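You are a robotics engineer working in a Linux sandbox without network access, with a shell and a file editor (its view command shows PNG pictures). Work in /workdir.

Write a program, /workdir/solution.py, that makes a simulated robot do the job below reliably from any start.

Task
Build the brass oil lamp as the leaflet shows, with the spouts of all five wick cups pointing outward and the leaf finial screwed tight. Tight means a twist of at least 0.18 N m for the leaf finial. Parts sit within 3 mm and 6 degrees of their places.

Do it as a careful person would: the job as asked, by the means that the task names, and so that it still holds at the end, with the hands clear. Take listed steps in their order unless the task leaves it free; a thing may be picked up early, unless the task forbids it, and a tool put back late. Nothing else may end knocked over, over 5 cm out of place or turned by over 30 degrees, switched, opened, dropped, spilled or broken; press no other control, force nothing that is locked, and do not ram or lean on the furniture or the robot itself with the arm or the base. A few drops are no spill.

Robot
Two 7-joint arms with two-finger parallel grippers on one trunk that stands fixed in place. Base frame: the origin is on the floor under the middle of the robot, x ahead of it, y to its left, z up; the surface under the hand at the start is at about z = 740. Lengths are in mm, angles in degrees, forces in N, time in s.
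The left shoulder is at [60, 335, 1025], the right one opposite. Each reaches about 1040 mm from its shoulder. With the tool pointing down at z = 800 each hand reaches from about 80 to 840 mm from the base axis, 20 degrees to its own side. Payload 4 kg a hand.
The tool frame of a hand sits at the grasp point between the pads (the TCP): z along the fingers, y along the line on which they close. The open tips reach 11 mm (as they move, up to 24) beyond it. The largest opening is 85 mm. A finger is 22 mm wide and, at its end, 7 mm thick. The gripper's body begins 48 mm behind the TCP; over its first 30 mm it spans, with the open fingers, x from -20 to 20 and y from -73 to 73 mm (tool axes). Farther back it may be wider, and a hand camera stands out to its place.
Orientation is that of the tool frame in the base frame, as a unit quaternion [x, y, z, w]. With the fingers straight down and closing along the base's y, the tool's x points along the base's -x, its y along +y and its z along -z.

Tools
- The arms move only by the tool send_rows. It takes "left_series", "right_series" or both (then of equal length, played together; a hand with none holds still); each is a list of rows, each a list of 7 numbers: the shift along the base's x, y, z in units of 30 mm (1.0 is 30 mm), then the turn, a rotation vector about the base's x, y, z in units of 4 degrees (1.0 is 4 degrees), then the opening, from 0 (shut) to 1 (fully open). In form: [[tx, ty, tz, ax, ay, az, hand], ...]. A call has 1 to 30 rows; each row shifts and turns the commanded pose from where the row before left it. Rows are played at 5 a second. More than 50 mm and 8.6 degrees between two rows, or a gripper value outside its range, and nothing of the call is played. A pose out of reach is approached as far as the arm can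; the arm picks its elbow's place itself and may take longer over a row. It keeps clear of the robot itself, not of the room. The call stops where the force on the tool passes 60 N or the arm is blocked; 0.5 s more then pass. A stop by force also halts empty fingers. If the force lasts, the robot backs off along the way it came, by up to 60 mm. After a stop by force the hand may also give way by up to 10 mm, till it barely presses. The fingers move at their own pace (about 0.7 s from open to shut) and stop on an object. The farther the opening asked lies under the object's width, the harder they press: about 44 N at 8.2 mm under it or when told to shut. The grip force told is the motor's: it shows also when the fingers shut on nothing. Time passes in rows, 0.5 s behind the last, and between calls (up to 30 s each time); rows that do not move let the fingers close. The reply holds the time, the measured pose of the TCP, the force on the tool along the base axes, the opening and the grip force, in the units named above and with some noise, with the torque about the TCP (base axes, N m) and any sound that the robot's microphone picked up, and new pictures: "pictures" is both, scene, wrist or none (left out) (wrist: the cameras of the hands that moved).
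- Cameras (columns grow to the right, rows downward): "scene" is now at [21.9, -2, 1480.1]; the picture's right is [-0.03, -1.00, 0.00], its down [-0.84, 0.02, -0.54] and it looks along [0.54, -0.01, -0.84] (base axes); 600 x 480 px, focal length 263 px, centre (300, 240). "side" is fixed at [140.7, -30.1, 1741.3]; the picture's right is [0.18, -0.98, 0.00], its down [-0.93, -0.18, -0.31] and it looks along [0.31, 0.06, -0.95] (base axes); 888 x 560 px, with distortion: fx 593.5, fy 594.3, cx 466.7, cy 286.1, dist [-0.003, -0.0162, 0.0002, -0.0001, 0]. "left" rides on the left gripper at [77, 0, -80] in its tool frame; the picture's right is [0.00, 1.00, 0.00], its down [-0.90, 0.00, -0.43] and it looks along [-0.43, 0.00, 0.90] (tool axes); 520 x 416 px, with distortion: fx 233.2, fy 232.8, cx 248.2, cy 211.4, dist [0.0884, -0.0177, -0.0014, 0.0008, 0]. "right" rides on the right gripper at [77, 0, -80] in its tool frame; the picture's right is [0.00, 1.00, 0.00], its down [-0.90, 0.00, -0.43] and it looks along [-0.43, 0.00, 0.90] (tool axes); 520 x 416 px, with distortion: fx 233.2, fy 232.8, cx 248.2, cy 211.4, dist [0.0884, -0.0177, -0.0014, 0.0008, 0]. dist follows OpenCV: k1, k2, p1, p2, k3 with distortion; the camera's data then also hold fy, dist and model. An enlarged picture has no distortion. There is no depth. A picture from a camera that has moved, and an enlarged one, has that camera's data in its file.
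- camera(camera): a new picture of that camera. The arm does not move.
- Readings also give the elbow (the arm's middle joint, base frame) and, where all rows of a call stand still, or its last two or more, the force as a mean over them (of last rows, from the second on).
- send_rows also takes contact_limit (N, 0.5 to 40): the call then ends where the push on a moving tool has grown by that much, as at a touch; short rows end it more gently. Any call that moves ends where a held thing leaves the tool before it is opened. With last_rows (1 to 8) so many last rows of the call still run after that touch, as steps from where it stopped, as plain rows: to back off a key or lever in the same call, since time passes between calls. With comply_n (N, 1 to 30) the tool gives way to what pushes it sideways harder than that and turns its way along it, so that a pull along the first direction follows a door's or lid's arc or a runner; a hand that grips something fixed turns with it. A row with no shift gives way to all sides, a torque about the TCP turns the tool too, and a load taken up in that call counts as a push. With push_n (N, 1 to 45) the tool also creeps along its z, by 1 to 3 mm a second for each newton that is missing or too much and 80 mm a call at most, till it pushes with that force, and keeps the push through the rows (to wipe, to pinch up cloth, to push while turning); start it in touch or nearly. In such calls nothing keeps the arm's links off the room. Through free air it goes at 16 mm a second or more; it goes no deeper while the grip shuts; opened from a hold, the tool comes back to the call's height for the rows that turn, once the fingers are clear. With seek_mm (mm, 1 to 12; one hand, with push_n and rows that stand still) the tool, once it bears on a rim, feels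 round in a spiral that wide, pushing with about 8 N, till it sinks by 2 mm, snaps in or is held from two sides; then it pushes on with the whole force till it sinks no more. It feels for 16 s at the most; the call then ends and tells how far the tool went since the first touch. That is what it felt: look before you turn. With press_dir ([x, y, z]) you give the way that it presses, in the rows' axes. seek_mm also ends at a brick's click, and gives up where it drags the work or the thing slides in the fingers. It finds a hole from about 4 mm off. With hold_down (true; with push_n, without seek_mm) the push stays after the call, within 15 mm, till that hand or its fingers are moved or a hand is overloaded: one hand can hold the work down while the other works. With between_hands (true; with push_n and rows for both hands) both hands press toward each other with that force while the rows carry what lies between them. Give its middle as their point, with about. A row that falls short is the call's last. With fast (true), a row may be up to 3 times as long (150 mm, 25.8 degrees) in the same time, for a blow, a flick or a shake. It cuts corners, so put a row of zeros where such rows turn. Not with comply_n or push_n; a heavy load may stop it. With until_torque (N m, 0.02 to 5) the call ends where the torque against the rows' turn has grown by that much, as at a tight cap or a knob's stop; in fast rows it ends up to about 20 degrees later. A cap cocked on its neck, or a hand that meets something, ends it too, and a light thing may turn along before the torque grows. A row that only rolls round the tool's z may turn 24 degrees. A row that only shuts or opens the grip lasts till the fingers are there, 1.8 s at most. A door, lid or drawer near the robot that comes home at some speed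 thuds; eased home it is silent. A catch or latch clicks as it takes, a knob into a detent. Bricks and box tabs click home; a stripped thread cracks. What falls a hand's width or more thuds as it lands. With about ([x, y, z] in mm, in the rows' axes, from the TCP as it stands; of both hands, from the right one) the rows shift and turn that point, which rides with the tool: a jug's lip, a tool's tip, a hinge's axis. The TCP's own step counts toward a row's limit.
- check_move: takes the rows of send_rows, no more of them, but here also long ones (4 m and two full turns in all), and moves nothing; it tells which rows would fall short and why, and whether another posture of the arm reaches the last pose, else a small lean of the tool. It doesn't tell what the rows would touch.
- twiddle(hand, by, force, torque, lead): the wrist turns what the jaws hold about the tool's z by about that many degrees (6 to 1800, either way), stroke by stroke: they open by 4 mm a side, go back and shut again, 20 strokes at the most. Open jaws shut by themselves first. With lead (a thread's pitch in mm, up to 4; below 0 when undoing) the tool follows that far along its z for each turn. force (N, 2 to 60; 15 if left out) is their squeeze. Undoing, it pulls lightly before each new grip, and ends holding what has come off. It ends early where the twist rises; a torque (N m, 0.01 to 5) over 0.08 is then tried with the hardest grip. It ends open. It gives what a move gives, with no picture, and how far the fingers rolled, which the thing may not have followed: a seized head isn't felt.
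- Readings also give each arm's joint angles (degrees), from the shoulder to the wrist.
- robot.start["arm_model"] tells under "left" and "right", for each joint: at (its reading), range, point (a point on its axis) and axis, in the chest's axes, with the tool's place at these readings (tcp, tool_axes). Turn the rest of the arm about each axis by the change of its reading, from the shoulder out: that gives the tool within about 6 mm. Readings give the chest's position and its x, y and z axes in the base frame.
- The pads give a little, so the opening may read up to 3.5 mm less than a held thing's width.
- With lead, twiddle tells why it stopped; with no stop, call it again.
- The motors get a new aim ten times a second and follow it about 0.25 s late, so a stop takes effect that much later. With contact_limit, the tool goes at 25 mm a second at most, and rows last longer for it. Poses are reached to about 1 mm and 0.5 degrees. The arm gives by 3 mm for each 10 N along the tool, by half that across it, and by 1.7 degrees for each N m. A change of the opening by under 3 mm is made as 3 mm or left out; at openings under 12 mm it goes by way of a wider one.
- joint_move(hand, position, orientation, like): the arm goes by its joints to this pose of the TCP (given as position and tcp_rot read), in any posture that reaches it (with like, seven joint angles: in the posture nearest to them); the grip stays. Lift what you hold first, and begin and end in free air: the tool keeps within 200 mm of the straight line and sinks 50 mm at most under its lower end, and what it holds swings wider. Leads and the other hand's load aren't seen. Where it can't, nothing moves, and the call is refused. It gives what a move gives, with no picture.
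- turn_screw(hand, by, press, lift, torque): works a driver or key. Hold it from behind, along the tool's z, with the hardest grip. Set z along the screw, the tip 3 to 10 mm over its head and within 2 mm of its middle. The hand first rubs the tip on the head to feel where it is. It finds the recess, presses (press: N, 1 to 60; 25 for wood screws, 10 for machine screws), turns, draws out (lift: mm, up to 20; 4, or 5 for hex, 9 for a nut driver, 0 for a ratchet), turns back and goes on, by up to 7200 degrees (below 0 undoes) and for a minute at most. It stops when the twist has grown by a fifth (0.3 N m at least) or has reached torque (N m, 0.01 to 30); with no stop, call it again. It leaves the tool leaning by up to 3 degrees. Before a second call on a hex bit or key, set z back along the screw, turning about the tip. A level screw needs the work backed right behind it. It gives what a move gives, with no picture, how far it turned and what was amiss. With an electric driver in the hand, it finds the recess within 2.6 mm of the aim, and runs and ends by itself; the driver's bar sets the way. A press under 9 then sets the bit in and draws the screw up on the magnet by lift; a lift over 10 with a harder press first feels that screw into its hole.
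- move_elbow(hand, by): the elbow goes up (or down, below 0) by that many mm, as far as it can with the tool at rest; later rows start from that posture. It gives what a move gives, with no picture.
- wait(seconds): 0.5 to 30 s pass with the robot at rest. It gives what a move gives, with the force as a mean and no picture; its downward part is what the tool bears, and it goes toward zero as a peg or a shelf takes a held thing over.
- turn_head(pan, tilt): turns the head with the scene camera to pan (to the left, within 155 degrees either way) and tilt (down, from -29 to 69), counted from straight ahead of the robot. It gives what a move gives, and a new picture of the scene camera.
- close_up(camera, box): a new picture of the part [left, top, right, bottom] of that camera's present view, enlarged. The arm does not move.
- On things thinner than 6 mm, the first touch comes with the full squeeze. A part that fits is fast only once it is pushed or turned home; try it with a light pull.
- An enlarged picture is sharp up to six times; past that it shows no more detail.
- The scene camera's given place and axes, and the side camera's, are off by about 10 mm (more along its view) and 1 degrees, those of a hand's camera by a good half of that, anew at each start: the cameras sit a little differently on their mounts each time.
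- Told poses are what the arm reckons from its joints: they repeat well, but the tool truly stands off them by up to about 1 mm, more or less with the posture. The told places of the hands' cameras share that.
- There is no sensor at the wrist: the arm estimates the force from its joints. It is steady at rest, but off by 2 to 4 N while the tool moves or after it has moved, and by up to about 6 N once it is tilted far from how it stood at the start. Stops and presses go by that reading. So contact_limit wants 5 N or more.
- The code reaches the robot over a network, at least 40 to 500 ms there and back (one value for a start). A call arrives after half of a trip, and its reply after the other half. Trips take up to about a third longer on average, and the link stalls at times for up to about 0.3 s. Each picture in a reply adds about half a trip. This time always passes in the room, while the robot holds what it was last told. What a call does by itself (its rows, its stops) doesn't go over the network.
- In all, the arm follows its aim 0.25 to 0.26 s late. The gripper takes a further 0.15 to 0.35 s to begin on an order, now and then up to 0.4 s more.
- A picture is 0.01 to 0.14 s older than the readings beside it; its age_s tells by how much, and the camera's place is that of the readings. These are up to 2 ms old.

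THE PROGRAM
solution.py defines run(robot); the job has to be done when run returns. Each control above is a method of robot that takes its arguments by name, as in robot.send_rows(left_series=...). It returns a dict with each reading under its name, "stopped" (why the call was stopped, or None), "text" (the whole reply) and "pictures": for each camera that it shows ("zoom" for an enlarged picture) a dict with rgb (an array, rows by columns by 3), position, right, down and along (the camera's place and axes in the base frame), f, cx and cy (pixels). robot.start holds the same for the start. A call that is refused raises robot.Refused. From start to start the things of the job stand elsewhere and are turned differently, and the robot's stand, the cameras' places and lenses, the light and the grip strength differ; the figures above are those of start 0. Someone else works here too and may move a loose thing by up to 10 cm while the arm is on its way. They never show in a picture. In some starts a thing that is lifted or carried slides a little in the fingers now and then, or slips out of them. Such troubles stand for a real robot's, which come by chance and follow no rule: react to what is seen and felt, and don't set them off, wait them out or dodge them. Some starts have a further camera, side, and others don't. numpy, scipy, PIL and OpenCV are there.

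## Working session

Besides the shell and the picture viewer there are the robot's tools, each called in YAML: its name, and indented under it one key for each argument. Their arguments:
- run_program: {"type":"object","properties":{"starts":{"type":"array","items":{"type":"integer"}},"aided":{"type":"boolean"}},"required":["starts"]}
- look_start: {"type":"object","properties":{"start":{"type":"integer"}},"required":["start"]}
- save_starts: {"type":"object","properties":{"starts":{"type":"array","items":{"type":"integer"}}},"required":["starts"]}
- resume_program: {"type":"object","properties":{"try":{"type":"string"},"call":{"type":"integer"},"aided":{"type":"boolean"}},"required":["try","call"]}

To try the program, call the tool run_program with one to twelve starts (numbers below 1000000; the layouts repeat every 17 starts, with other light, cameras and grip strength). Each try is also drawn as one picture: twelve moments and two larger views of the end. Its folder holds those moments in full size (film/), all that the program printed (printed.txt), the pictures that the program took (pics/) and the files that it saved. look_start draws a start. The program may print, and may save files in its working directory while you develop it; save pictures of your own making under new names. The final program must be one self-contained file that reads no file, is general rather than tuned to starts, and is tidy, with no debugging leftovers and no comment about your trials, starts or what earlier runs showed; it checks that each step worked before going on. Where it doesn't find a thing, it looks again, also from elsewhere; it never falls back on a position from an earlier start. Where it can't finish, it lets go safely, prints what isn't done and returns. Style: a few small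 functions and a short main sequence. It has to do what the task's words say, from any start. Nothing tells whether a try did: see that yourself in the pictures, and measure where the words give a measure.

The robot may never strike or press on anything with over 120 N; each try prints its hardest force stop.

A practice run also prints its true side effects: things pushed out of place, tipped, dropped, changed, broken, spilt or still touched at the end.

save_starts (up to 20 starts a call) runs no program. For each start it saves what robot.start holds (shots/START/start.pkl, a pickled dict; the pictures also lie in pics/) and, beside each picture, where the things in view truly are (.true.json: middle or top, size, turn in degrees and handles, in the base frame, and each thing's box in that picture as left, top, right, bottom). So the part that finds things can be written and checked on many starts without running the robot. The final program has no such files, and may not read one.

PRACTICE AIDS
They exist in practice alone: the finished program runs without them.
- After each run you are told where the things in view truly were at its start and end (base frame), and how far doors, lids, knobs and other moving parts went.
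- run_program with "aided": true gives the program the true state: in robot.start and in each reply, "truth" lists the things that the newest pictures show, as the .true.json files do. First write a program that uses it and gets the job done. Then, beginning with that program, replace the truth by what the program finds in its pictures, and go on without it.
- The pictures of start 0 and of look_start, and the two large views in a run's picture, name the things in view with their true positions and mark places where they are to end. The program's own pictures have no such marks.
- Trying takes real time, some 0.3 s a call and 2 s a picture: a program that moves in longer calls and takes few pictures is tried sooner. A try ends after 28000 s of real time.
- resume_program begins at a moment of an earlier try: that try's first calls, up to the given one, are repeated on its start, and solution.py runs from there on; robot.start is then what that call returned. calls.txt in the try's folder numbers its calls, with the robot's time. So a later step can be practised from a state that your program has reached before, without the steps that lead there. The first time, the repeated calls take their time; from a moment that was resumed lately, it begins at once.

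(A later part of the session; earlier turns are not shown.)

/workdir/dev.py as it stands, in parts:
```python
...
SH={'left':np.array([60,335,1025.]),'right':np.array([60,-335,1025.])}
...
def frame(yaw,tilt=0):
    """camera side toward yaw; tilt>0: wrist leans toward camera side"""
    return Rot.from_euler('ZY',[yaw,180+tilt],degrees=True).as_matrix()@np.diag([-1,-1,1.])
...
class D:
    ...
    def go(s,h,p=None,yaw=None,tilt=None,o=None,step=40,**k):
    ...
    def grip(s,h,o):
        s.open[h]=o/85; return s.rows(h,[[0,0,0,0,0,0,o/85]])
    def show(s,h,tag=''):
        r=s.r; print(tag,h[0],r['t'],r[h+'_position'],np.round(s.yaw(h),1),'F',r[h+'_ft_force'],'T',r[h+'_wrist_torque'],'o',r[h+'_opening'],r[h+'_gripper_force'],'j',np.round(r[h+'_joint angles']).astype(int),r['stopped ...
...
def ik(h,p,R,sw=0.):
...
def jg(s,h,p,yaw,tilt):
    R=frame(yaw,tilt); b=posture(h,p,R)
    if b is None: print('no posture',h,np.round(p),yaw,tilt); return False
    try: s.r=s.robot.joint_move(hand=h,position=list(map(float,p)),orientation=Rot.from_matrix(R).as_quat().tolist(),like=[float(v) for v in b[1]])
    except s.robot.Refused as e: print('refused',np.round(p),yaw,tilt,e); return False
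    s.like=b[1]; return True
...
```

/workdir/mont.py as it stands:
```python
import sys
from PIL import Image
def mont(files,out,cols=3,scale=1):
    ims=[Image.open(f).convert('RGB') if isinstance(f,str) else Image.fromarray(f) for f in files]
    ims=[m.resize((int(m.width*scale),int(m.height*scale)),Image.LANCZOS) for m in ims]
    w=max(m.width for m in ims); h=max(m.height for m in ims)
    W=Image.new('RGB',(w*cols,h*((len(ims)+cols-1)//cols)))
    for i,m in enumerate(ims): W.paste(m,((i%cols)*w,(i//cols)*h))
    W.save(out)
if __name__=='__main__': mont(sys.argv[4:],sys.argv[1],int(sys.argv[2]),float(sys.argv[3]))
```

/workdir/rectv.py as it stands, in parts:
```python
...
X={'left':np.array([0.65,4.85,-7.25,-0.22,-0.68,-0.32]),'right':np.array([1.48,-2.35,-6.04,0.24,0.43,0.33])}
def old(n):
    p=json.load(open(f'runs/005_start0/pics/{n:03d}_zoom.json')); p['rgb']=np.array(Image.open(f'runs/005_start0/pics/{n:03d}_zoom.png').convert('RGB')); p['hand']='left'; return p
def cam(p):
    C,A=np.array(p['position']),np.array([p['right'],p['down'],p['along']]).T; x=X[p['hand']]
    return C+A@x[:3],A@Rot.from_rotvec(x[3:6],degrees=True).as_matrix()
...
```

View /workdir/pics/m.png

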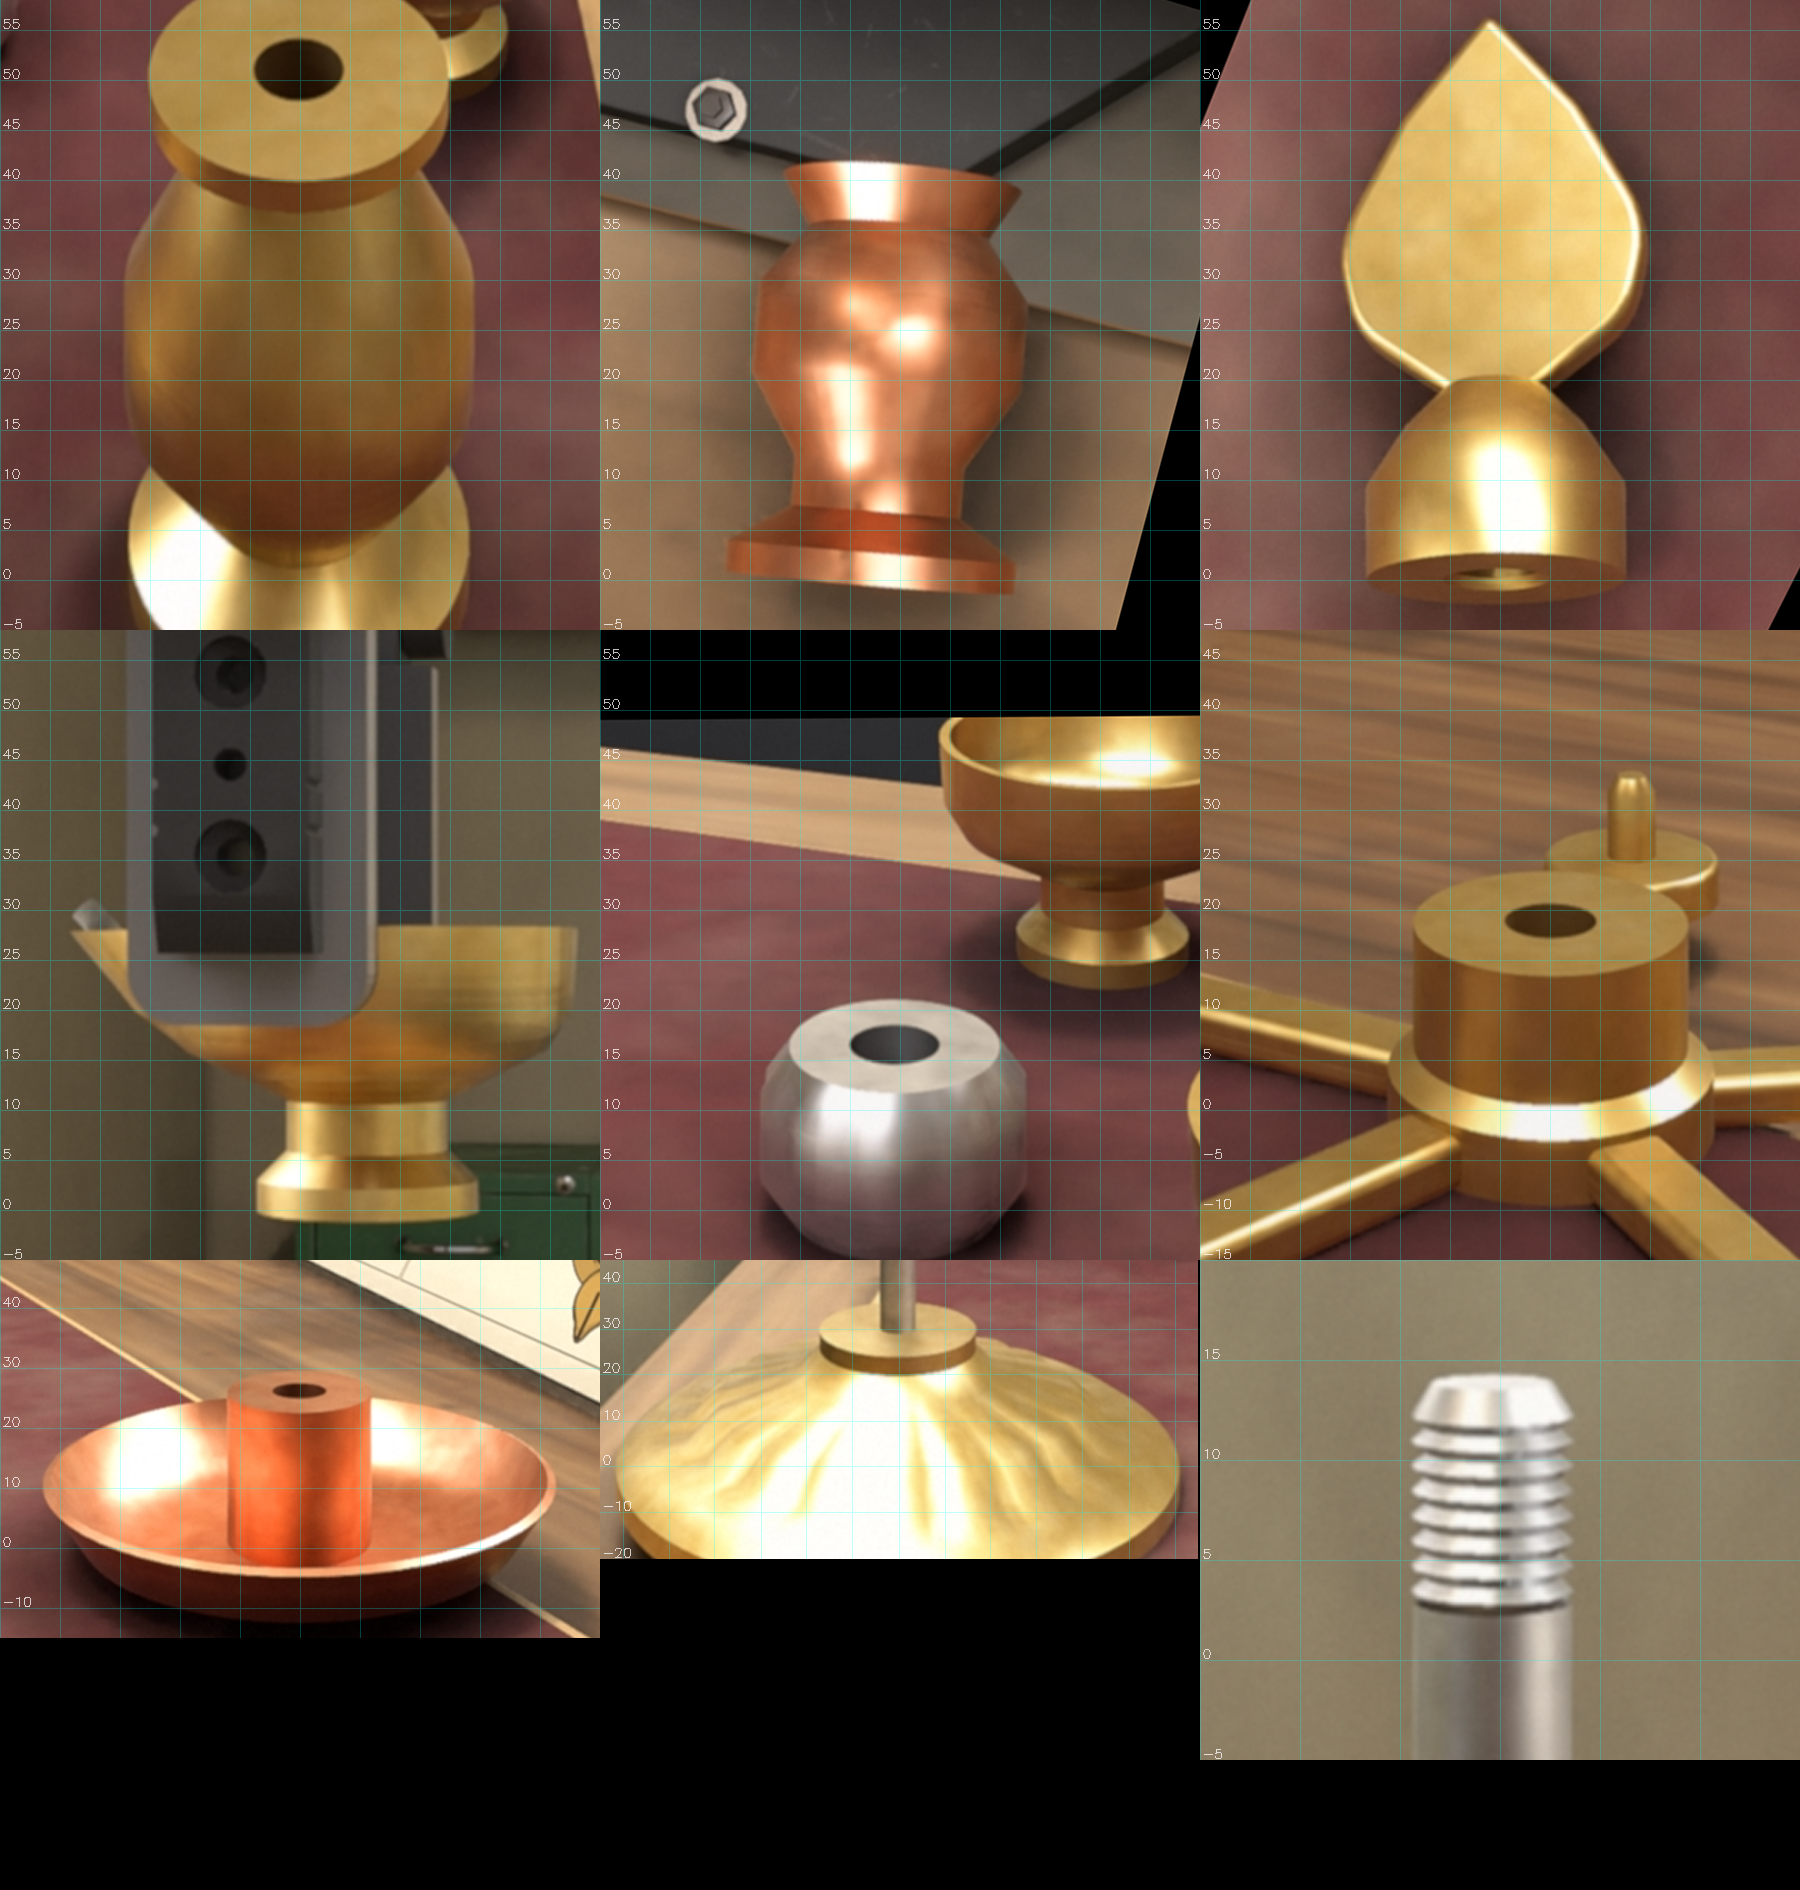

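```bash
cd /workdir
cat > vis.py <<'E'
import cv2
import numpy as np
from scipy.spatial.transform import Rotation

UP = np.array([0.0, 0.0, 1.0])


def unit(v):
    return v / np.maximum(np.linalg.norm(v, axis=-1, keepdims=True), 1e-9)


def heading(degrees):
    return np.array([np.cos(np.radians(degrees)), np.sin(np.radians(degrees)), 0.0])


def bearing(v):
    return np.degrees(np.arctan2(v[1], v[0]))


def wrap(degrees):
    return (degrees + 180) % 360 - 180


def pose(position=(0, 0, 0), axes="Z", angles=0):
    T = np.eye(4)
    T[:3, :3] = Rotation.from_euler(axes, angles, degrees=True).as_matrix()
    T[:3, 3] = position
    return T


def nudge(x):
    """The pose of a shift x[:3] and a rotation vector x[3:] in degrees."""
    T = np.eye(4)
    T[:3, :3] = cv2.Rodrigues(np.radians(np.asarray(x[3:6], float)))[0]
    T[:3, 3] = x[:3]
    return T


def carry(T, points):
    return np.asarray(points) @ T[:3, :3].T + T[:3, 3]


inv = np.linalg.inv


class Shape:
    """A part as turned bodies and flat plates; z runs up its axis from the middle of its base."""

    def __init__(self, bodies, plates=(), spout=0.0, step=1.2):
        self.step, self.spout, self.bodies = step, spout, bodies
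        rims, flanks = [], []
        for profile, centre in bodies:
            rims += self._circles(np.array(profile, float), centre)
            flanks += self._flanks(np.array(profile, float), centre)
        for corners, half, place in plates:
            rims += self._plate(np.array(corners, float), half, place)
        self.rims, self.flanks = np.vstack(rims), np.vstack(flanks)
        self.points = self._flare(self.rims[:, :3])
        ahead = self._flare(self.rims[:, :3] + 0.1 * self.rims[:, 3:6])
        self.rims[:, :3], self.rims[:, 3:6] = self.points, unit(ahead - self.points)
        self.height = self.points[:, 2].max()
        self.radius = np.hypot(*self.points[:, :2].T).max()
        self.middle = UP * self.height / 2
        self._fill(bodies)

    def _circles(self, profile, centre):
        along = unit(np.roll(profile, -1, 0) - profile)
        normals = np.c_[along[:, 1], -along[:, 0]]
        for (r, z), before, after in zip(profile, np.roll(normals, 1, 0), normals):
            a = np.linspace(0, 2 * np.pi, int(2 * np.pi * r / self.step), endpoint=False)
            out, round_ = np.c_[np.cos(a), np.sin(a), 0 * a], np.c_[-np.sin(a), np.cos(a), 0 * a]
            yield np.c_[centre + r * out + z * UP, round_, before[0] * out + before[1] * UP,
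                        after[0] * out + after[1] * UP, np.full(len(a), before @ after < 0.76)]

    def _spaced(self, a, b):
        n = max(1, round(np.linalg.norm(b - a) / self.step))
        return a + (b - a) * (np.arange(n)[:, None] + 0.5) / n

    def _flanks(self, profile, centre):
        for a, b in zip(profile, np.roll(profile, -1, 0)):
            if b[1] > a[1]:
                rz = self._spaced(a, b)
                yield np.c_[rz, np.tile([*unit(b - a), *centre], (len(rz), 1))]

    def _plate(self, corners, half, place):
        corners, R = np.c_[corners, np.zeros(len(corners))], place[:3, :3]
        for a, b in zip(corners, np.roll(corners, -1, 0)):
            for face in (UP, -UP):
                points, t = carry(place, self._spaced(a, b) + half * face), unit(b - a)
                yield np.c_[points, np.tile([*R @ t, *R @ face, *R @ np.cross(t, UP), 1], (len(points), 1))]

    def _flare(self, points):
        angle = np.degrees(np.arctan2(points[:, 1], points[:, 0]))
        grow = self.spout * np.interp(np.abs(angle), *SPOUT) * np.interp(points[:, 2], [16, 30], [0, 1])
        return points + grow[:, None] * unit(points * [1, 1, 0])

    def _fill(self, bodies):
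        self.corner = np.array([-self.radius - 2, -self.radius - 2, -2])
        across = np.arange(-self.radius - 2, self.radius + 2, 0.5) + 0.25
        self.solid = np.zeros((len(across), len(across), int(2 * self.height) + 8), bool)
        for profile, centre in bodies:
            section = np.zeros((2 * len(across), self.solid.shape[2]), np.uint8)
            cv2.fillPoly(section, [np.int32(np.array(profile)[:, ::-1] * 16 + [28, -4])], 1, shift=3)
            self.solid |= (section > 0)[np.int32(2 * np.hypot(across[:, None] - centre[0], across - centre[1]))]

    def outline(self, eye):
        """The edge points that show from eye, and the edges' directions there."""
        point, tangent, before, after = np.split(self.rims[:, :12], 4, axis=1)
        faces = [((eye - point) * n).sum(1) > 0 for n in (before, after)]
        keep = (faces[0] != faces[1]) | (faces[0] & (self.rims[:, 12] > 0))
        found = [(point[keep], tangent[keep], unit(before + after)[keep])]
        r, z, dr, dz = self.flanks[:, :4].T
        to_eye = eye - self.flanks[:, 4:]
        cosine = (r - dr / dz * (z - eye[2])) / np.maximum(np.hypot(*to_eye[:, :2].T), 1e-6)
        for side in (1, -1):
            a = np.arctan2(to_eye[:, 1], to_eye[:, 0]) + side * np.arccos(np.clip(cosine, -1, 1))
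            spin = lambda out, up: np.c_[out * np.cos(a), out * np.sin(a), up][np.abs(cosine) < 1]
            found.append((self._flare(spin(r, z)) + self.flanks[np.abs(cosine) < 1, 4:], spin(dr, dz), spin(dz, -dr)))
        point, tangent, outward = map(np.vstack, zip(*found))
        reach = np.geomspace(0.5, 2 * self.radius + self.height, 48)[:, None, None]
        cells = np.int32(2 * (point + 0.9 * outward + reach * unit(eye - point) - self.corner))
        cells = np.clip(cells, 0, np.array(self.solid.shape) - 1)
        free = ~self.solid[cells[..., 0], cells[..., 1], cells[..., 2]].any(0)
        return point[free], tangent[free]


class View:
    """An undistorted picture, its camera's pose and the colour edges in it."""

    def __init__(self, picture, mount=np.eye(4)):
        self.told = np.eye(4)
        self.told[:3] = np.array([picture[k] for k in ("right", "down", "along", "position")]).T
        self.camera = self.told @ mount
        self.f, self.centre = picture["f"], np.array([picture["cx"], picture["cy"]]) - 0.5
        self.rgb = cv2.GaussianBlur(np.float32(picture["rgb"]), (0, 0), 1.0)
        self.size = np.array(self.rgb.shape[1::-1])
        gx, gy = (cv2.Sobel(self.rgb, -1, *d, scale=1 / 8) for d in ((1, 0), (0, 1)))
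        self.tensor = np.dstack([(gx * gx).sum(2), (gx * gy).sum(2), (gy * gy).sum(2)])

    def pixels(self, points, T=np.eye(4)):
        q = carry(inv(self.camera) @ T, points)
        return self.f * q[..., :2] / q[..., 2:] + self.centre

    def scale(self, point):
        """Pixels per millimetre at a point."""
        return self.f / carry(inv(self.camera), point)[2]

    def edges(self, shape, T):
        """The model's edge points in this picture: in the part's frame, as pixels, and their normals."""
        points, tangents = shape.outline(carry(inv(T), self.camera[:3, 3]))
        at = self.pixels(points, T)
        normals = unit(self.pixels(points + 0.2 * tangents, T) - at)[:, ::-1] * [1, -1]
        inside = ((at > 3) & (at < self.size - 4)).all(1)
        return points[inside], at[inside], normals[inside]

    def match(self, at, normals, spread):
        """For each model edge point, the shift along its normal to the likeliest edge, and a weight."""
        offsets = np.arange(-int(2.5 * spread) - 3, int(2.5 * spread) + 4)
        grid = np.float32(at[:, None] + offsets[:, None] * normals[:, None])
        g = crossing(cv2.remap(self.tensor, grid, None, cv2.INTER_LINEAR), normals[:, None])
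        left, mid, right = g[:, :-2], g[:, 1:-1], g[:, 2:]
        peak = (mid > left) & (mid >= right)
        shift = offsets[1:-1] + peak * 0.5 * (left - right) / np.minimum(left - 2 * mid + right, -1e-6)
        weight = peak * mid ** 2 / (mid ** 2 + 4.0 ** 2) * np.exp(-0.5 * (shift / spread) ** 2)
        return (weight ** 3 * shift).sum(1) / ((weight ** 3).sum(1) + 1e-12), weight.max(1)


def crossing(tensor, normal):
    """How much more the colour changes along normal than across it."""
    xx, xy, yy = np.moveaxis(tensor, -1, 0)
    nx, ny = np.moveaxis(normal, -1, 0)
    along = np.maximum(xx * nx * nx + 2 * xy * nx * ny + yy * ny * ny, 0)
    return np.maximum(np.sqrt(along) - np.sqrt(np.maximum(xx + yy - along, 0)), 0)


def align(scene, slack, spreads=(1.5, 1.0, 0.7, 0.5, 0.35, 0.25)):
    """Finds the parameters x that lay the models of scene(x), a list of (view, shape, pose), on the pictures' edges."""
    slack = np.array(slack, float)
    x = np.zeros(len(slack))
    for spread in np.repeat(spreads, 2):
        found = []
        for view, shape, T in scene(x):
            points, at, normals = view.edges(shape, T)
            scale = view.scale(carry(T, shape.middle))
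            shift, weight = view.match(at, normals, max(spread * scale, 1.2))
            found.append((points, at + shift[:, None] * normals, normals / scale, weight))

        def misfit(x):
            return np.concatenate([((view.pixels(points, T) - target) * normals).sum(1)
                                   for (view, _, T), (points, target, normals, _) in zip(scene(x), found)])

        error, weight = misfit(x), np.concatenate([f[3] for f in found])
        J = np.array([misfit(x + 0.01 * d) - error for d in np.eye(len(x))]).T / 0.01
        weighted = J.T * weight / spread ** 2
        x = x - 1.3 * np.linalg.solve(weighted @ J + np.diag(slack ** -2), weighted @ error + x / slack ** 2)
    return x, [f[3] for f in found]


SPOUT = ([0, 3, 10, 20, 30, 42], [1, 0.93, 0.62, 0.26, 0.06, 0])
ORIGIN = np.zeros(3)
BORE = [(4.5, 1.2), (5.7, 0)]
PEGS = [62 * heading(72 * k) for k in range(5)]
PROF = dict(
    foot=[(0, 0), (60, 0), (60, 4), (40, 15), (17, 26), (17, 30), (4, 30), (4, 192.2), (2.8, 194), (0, 194)],
    tall=BORE + [(17, 0), (17, 3.5), (10, 8), (10, 12), (17.5, 22), (17.5, 30), (11, 43), (15, 47), (15, 50), (4.5, 50)],
    short=BORE + [(14.5, 0), (14.5, 3), (8.5, 7), (8.5, 12), (13.5, 20), (13.5, 28), (9, 35), (12, 40), (4.5, 40)],
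    bead=BORE + [(10.5, 0), (13.4, 4), (13.4, 12), (10.5, 16), (4.5, 16)],
    saucer=BORE + [(14, 0), (32, 4), (42, 12), (40.7, 12.3), (31, 5.5), (12, 3), (12, 26), (4.5, 26)],
    cup=[(0, 10), (3.4, 10), (3.4, 1), (4.5, 0), (11, 0), (11, 3), (8, 6), (8, 11.5), (19.5, 19), (20.7, 23), (21, 30), (19.7, 30), (19, 22), (10, 15), (0, 14)],
    finial=[(0, 12), (4, 12), (4, 1.2), (5.3, 0), (13, 0), (13, 9), (9, 15), (4.5, 20), (0, 20)],
    hub=BORE + [(16.5, 0), (16.5, 6), (14, 8), (14, 20), (4.5, 20)],
    pad=[(0, 0), (11, 0), (11, 6), (3, 6), (3, 13.5), (2, 16), (0, 16)])
LEAF = [(4, 20), (13.5, 26), (15.3, 34), (9, 46), (0, 56)]
ARM = [(16, -4), (52, -4), (52, 4), (16, 4)]


def build(name):
    if name == "bracket":
        return Shape([(PROF["hub"], ORIGIN)] + [(PROF["pad"], p) for p in PEGS],
                     [(ARM, 2.5, pose([0, 0, 3.5], "Z", 72 * k)) for k in range(5)], step=1.8)
    if name == "finial":
        return Shape([(PROF[name], ORIGIN)], [(LEAF + [(-x, z) for x, z in LEAF[-2::-1]], 2.5, pose(ORIGIN, "X", 90))])
    return Shape([(PROF[name], ORIGIN)], spout=8.0 * (name == "cup"), step={"foot": 2.5, "saucer": 1.8}.get(name, 1.2))
E
cat > draw.py <<'E'
from vis import *
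from mont import mont
def overlay(view,items,flip=True,up=1):
    im=np.clip(view.rgb,0,255).astype(np.uint8)
    if up!=1: im=cv2.resize(im,None,fx=up,fy=up,interpolation=cv2.INTER_CUBIC)
    for shape,T in items:
        p,at,n=view.edges(shape,T)
        if not len(p): continue
        s,w=view.match(at,n,max(1.2,.3*view.scale(carry(T,shape.middle))))
        for a,ww in zip(at,w): cv2.circle(im,tuple(np.int32(((a+.5)*up-.5)*8)),8,(0,255,0) if ww>.4 else (0,80,255),-1,shift=3)
    return im[::-1,::-1].copy() if flip else im
E
cat > fit0.py <<'E'
from draw import *
import rectv,time
L=rectv.L; M={h:nudge(x) for h,x in rectv.X.items()}
V=lambda p:View(p,M[p['hand']])
def lying(c,yaw,tilt,h,spin=0): 
    T=pose(c,'ZYZ',[yaw,tilt,spin]); return T@pose([0,0,-h/2])
DATA={'tall':([L[0],L[3],rectv.old(9),rectv.old(17)],pose([403,192,750])),
 'cup':([L[6],L[9],L[12],rectv.old(31),rectv.old(38)],pose([476,174,750],'Z',70)@pose([-4,0,0])),
 'bead':([L[15],rectv.old(52),rectv.old(59)],pose([451,112,750])),
 'short':([L[18],L[21],rectv.old(74),rectv.old(81)],lying([307,211,753],-169,92,40)),
 'bracket':([L[24],L[27],L[30],L[33]],pose([646,231,750],'Z',-179+90)),
 'finial':([L[39],L[42],L[45]],lying([501,-233,759],28,103,56,90)),
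 'saucer':([L[48],L[51],L[54]],pose([625,-230,750])),
 'foot':([L[36],L[57],L[60],L[63],L[66]],pose([382,-72,750]))}
if __name__=='__main__':
    ims=[]
    for n,(pics,T0) in DATA.items():
        t=time.time(); S=build(n); vs=[V(p) for p in pics]; t1=time.time()
        best=None
        for yaw in ([0] if n not in('cup','bracket') else range(0,360,30) if n=='cup' else range(0,72,6)):
            T1=T0@pose([0,0,0],'Z',yaw) if n!='cup' else pose([476,174,750],'Z',yaw)@pose([-4,0,0])
            x,w=align(lambda x:[(v,S,T1@nudge(x)) for v in vs],[3,3,3,3,3,10],(3,2,1.5,1,.7,.5,.35,.25))
            sc=np.concatenate(w).mean()
            if best is None or sc>best[0]: best=(sc,T1@nudge(x))
        T=best[1]; print(n,round(best[0],2),T[:3,3].round(1),Rotation.from_matrix(T[:3,:3]).as_euler('ZYX',degrees=True).round(1),round(t1-t,2),round(time.time()-t1,2))
        DATA[n]=(pics,T); ims+=[overlay(v,[(S,T)]) for v in vs[:2]]
    mont(ims,'pics/m.png',4,.9)
    import pickle; pickle.dump(DATA,open('data0.pkl','wb'))
E
python3 fit0.py
```

```text
tall 0.42 [403.  190.9 750.6] [ 0.5 -0.  -0.2] 0.09 0.19
cup 0.39 [474.4 168.1 748.6] [70.6 -0.2 -0.1] 0.1 2.83
bead 0.71 [451.2 111.7 750.5] [-0.1 -0.1 -0.2] 0.04 0.07
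short 0.46 [327.2 213.3 754.4] [  9.3  87.7 179.1] 0.05 0.13
bracket 0.41 [645.9 225.2 750. ] [-52.7  -0.6  -0.3] 0.08 3.6
finial 0.5 [ 476.7 -245.6  765.2] [117.9   1.4 102.7] 0.04 0.1
saucer 0.65 [ 624.7 -229.8  751.3] [0.5 0.1 0.2] 0.04 0.14
foot 0.61 [382.1 -72.6 751.3] [ 2.6  0.2 -0.1] 0.12 0.18
```

View /workdir/pics/m.png

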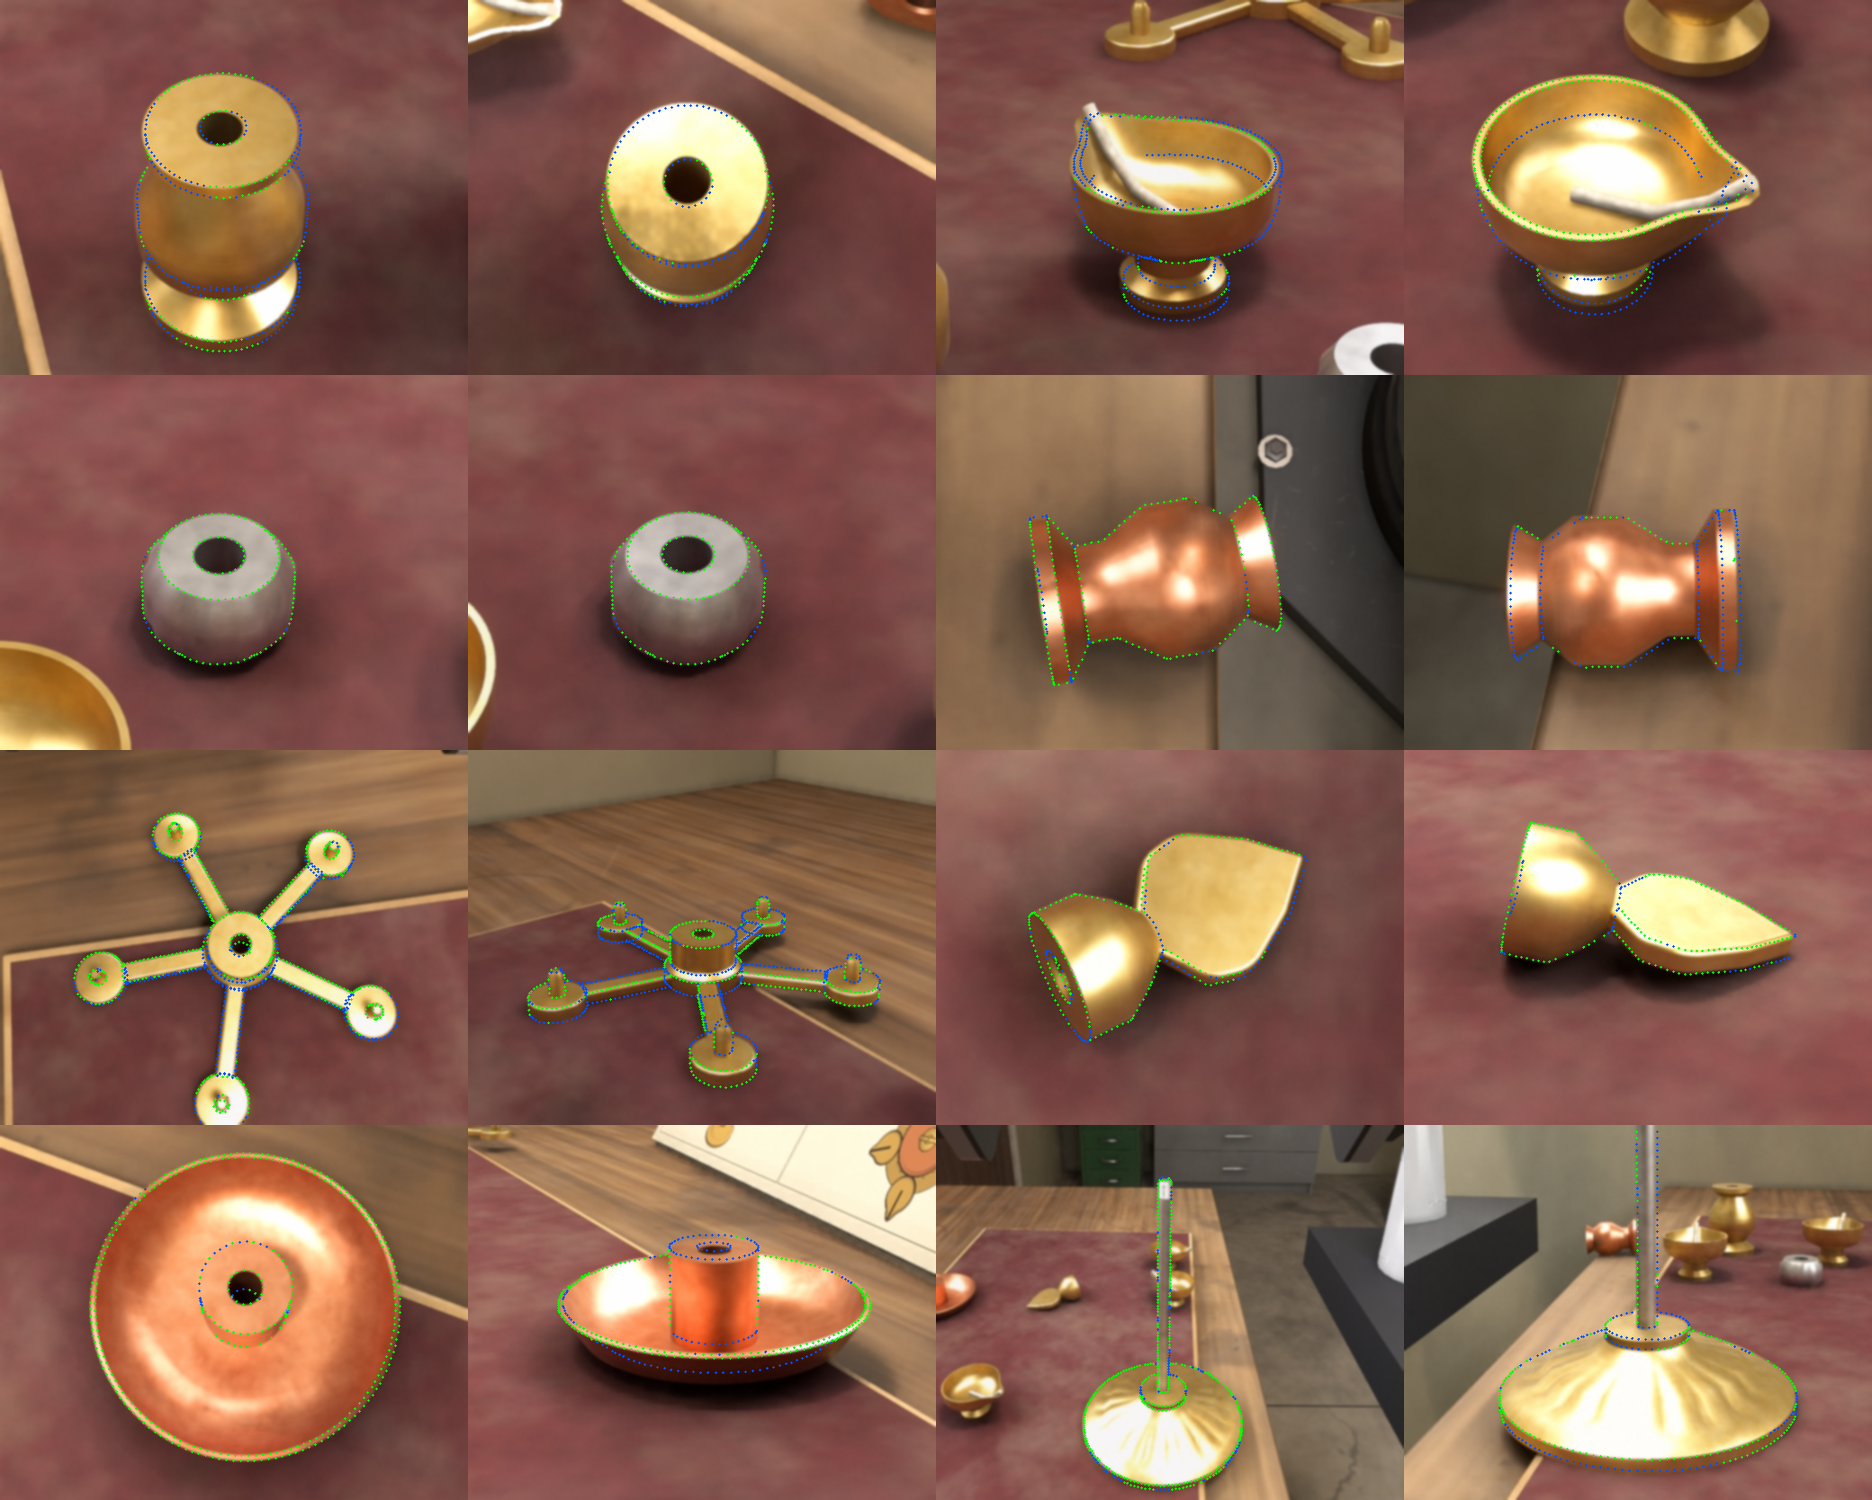

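```bash
cd /workdir; cat > solution.py <<'E'
import sys,os,time; sys.path.insert(0,'/workdir')
from dev import *
def run(robot):
    d=D(robot)
    robot.turn_head(pan=150,tilt=20); robot.turn_head(pan=-150,tilt=20);  robot.turn_head(pan=10,tilt=55)
    for h in('left','right'):
        d.r=robot.move_elbow(hand=h,by=300); d.show(h,'elbow')
        p=[269,SH[h][1],1524]; R=frame(0,-75); j=ik(h,p,R)[0]; print(j.round())
        d.r=robot.joint_move(hand=h,position=p,orientation=Rot.from_matrix(R).as_quat().tolist(),like=j.tolist()); d.show(h,'park')
    robot.camera(camera='scene')
    h='left'; P=[t for t in robot.start['truth'] if 'foot' in t['name']][0]['centre']
    d.jg(h,[P[0],P[1],1050],-90,0); d.show(h)
    d.go(h,[P[0],P[1],925],o=40); d.grip(h,0); d.r=robot.wait(seconds=1); d.show(h,'held')
    d.go(h,[P[0],P[1],985],step=10); d.r=robot.wait(seconds=1); d.show(h,'up')
    d.go(h,[500,160,985],step=15); d.r=robot.wait(seconds=1); d.show(h,'up')
    d.go(h,[500,160,930],step=15); d.go(h,[500,160,920],step=2,contact_limit=8); d.show(h,'down')
    d.grip(h,40); d.go(h,[500,160,1050])
    print(d.r['text'][-300:])
E
```

```text
(no output)
```

run_program:
  starts: [6]
  aided: true

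```text
start 6: the program ran to its end; ended at 58 s after 20 calls; force stops 0; side effects: none; picture: runs/008_start6/film.png
truly, at the start (base frame, mm): oil lamp foot middle [352.0, 131.0, 847.0], turned 120.0 degrees; tall baluster middle [698.0, 293.0, 756.0], turned 92.0 degrees; five-armed bracket middle [590.0, 414.0, 760.0], turned 99.0 degrees; short baluster middle [494.0, 6.0, 770.0], turned -117.0 degrees; copper drip saucer middle [638.0, -106.0, 763.0], turned 79.0 degrees; fluted bead middle [462.0, 279.0, 758.0], turned -115.0 degrees; spouted wick cup middle [496.0, -159.0, 765.0], turned 148.0 degrees; spouted wick cup middle [628.0, 42.0, 765.0], turned 125.0 degrees; spouted wick cup middle [368.0, -173.0, 765.0], turned 93.0 degrees; spouted wick cup middle [369.0, -47.0, 765.0], turned -103.0 degrees; spouted wick cup middle [352.0, 439.0, 765.0], turned -18.0 degrees; leaf finial middle [586.0, -228.0, 753.0], turned -175.0 degrees; red felt board middle [497.0, 148.0, 745.0], turned -90.0 degrees; leaflet middle [821.0, 208.0, 873.0], turned -96.0 degrees
truly, at the end (base frame, mm): oil lamp foot middle [500.0, 160.0, 847.0], turned 118.0 degrees; tall baluster middle [698.0, 293.0, 756.0], turned 92.0 degrees; five-armed bracket middle [590.0, 414.0, 760.0], turned 99.0 degrees; short baluster middle [494.0, 6.0, 770.0], turned -117.0 degrees; copper drip saucer middle [638.0, -106.0, 763.0], turned 79.0 degrees; fluted bead middle [462.0, 279.0, 758.0], turned -115.0 degrees; spouted wick cup middle [496.0, -159.0, 765.0], turned 148.0 degrees; spouted wick cup middle [628.0, 42.0, 765.0], turned 125.0 degrees; spouted wick cup middle [368.0, -173.0, 765.0], turned 93.0 degrees; spouted wick cup middle [369.0,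 -47.0, 765.0], turned -103.0 degrees; spouted wick cup middle [352.0, 439.0, 765.0], turned -18.0 degrees; leaf finial middle [586.0, -228.0, 753.0], turned -175.0 degrees; red felt board middle [497.0, 148.0, 745.0], turned -90.0 degrees; leaflet middle [821.0, 208.0, 873.0], turned -96.0 degrees
elbow l 12.3 [499.9, 212.8, 1021.2] [-180.1    0. ] F [0.2, 0.4, -2.0] T [-0.09, 0.07, -0.02] o 85.2 0.0 j [ -3  24 -27  84  11  75 156] None
[180. -22.  -0.  75. 180. 158.   0.]
park l 23.3 [269.2, 334.6, 1524.6] [ -0.1 -75. ] F [-0.5, 0.1, -2.9] T [-0.26, -0.51, 0.25] o 85.2 0.1 j [ 78 -32 -16  74  74 108 -46] None
elbow r 24.7 [440.0, -134.1, 1041.3] [1.8e+02 1.0e-01] F [-1.1, -1.5, -0.1] T [0.1, -0.2, -0.19] o 85.2 0.1 j [ 10  19 -24  86   8  76 145] None
[-180.  -22.    0.   75. -180.  158.   -0.]
park r 30.4 [269.0, -335.3, 1523.8] [  0.2 -75. ] F [1.9, -1.1, -2.4] T [-0.02, -0.2, -0.02] o 85.2 0.0 j [-88 -30  17  76 -82 116  50] None
 l 36.7 [351.8, 130.9, 1050.1] [-89.8   0.3] F [-0.8, 0.0, -2.0] T [0.01, -0.2, 0.03] o 85.2 0.1 j [38  7  4 98  0 75 56] None
held l 41.8 [351.9, 130.9, 924.7] [-89.8   0.1] F [-2.0, 0.1, -1.9] T [0.09, -0.01, 0.05] o 7.6 29.8 j [ 33  15  -2 114   0  52  55] None
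up l 45.5 [351.9, 131.2, 984.9] [-89.8   0.2] F [-1.1, -0.5, -17.6] T [0.07, -0.16, -0.12] o 7.6 29.4 j [ 32  10  -2 107   1  63  55] None
up l 50.7 [500.6, 159.8, 984.5] [-89.8   0.2] F [-1.0, -1.7, -18.2] T [0.2, -0.05, -0.02] o 7.6 29.2 j [23 25  3 86 -1 69 70] None
STOP stopped in row 6 (left hand): the force on the tool changed by as much as was asked; the commanded pose now lies on the row's line, as far along as the tool got
down l 54.2 [500.4, 159.7, 926.0] [-89.8   0.2] F [-0.4, -0.5, -14.6] T [0.11, -0.18, 0.08] o 7.6 29.6 j [22 28  2 92 -1 60 70] stopped in row 6 (left hand): the force on the tool changed by as much as was asked; the commanded pose now lies on the row's line, as far along as the tool got
0.0
right_joint angles: [-88.3, -30.2, 17.3, 75.7, -81.5, 116.0, 49.5]
right_elbow: [47.9, -120.0, 1389.0]
left joints allow a turn about the tool's z of: [150.0, -290.0]
chest position: [-0.0, -0.0, 1024.7]
chest axes: [[1.0, 0.0, 0.0], [0.0, 1.0, 0.0], [0.0, 0.0, 1.0]]
head pan, tilt: [10.0, 55.1]
```

```bash
cd /workdir; d=$(ls -d runs/* | tail -1); python3 mont.py pics/m.png 3 1 $(ls $d/pics/*scene.png | tail -4 | sed 3d)
```

```text
(no output)
```

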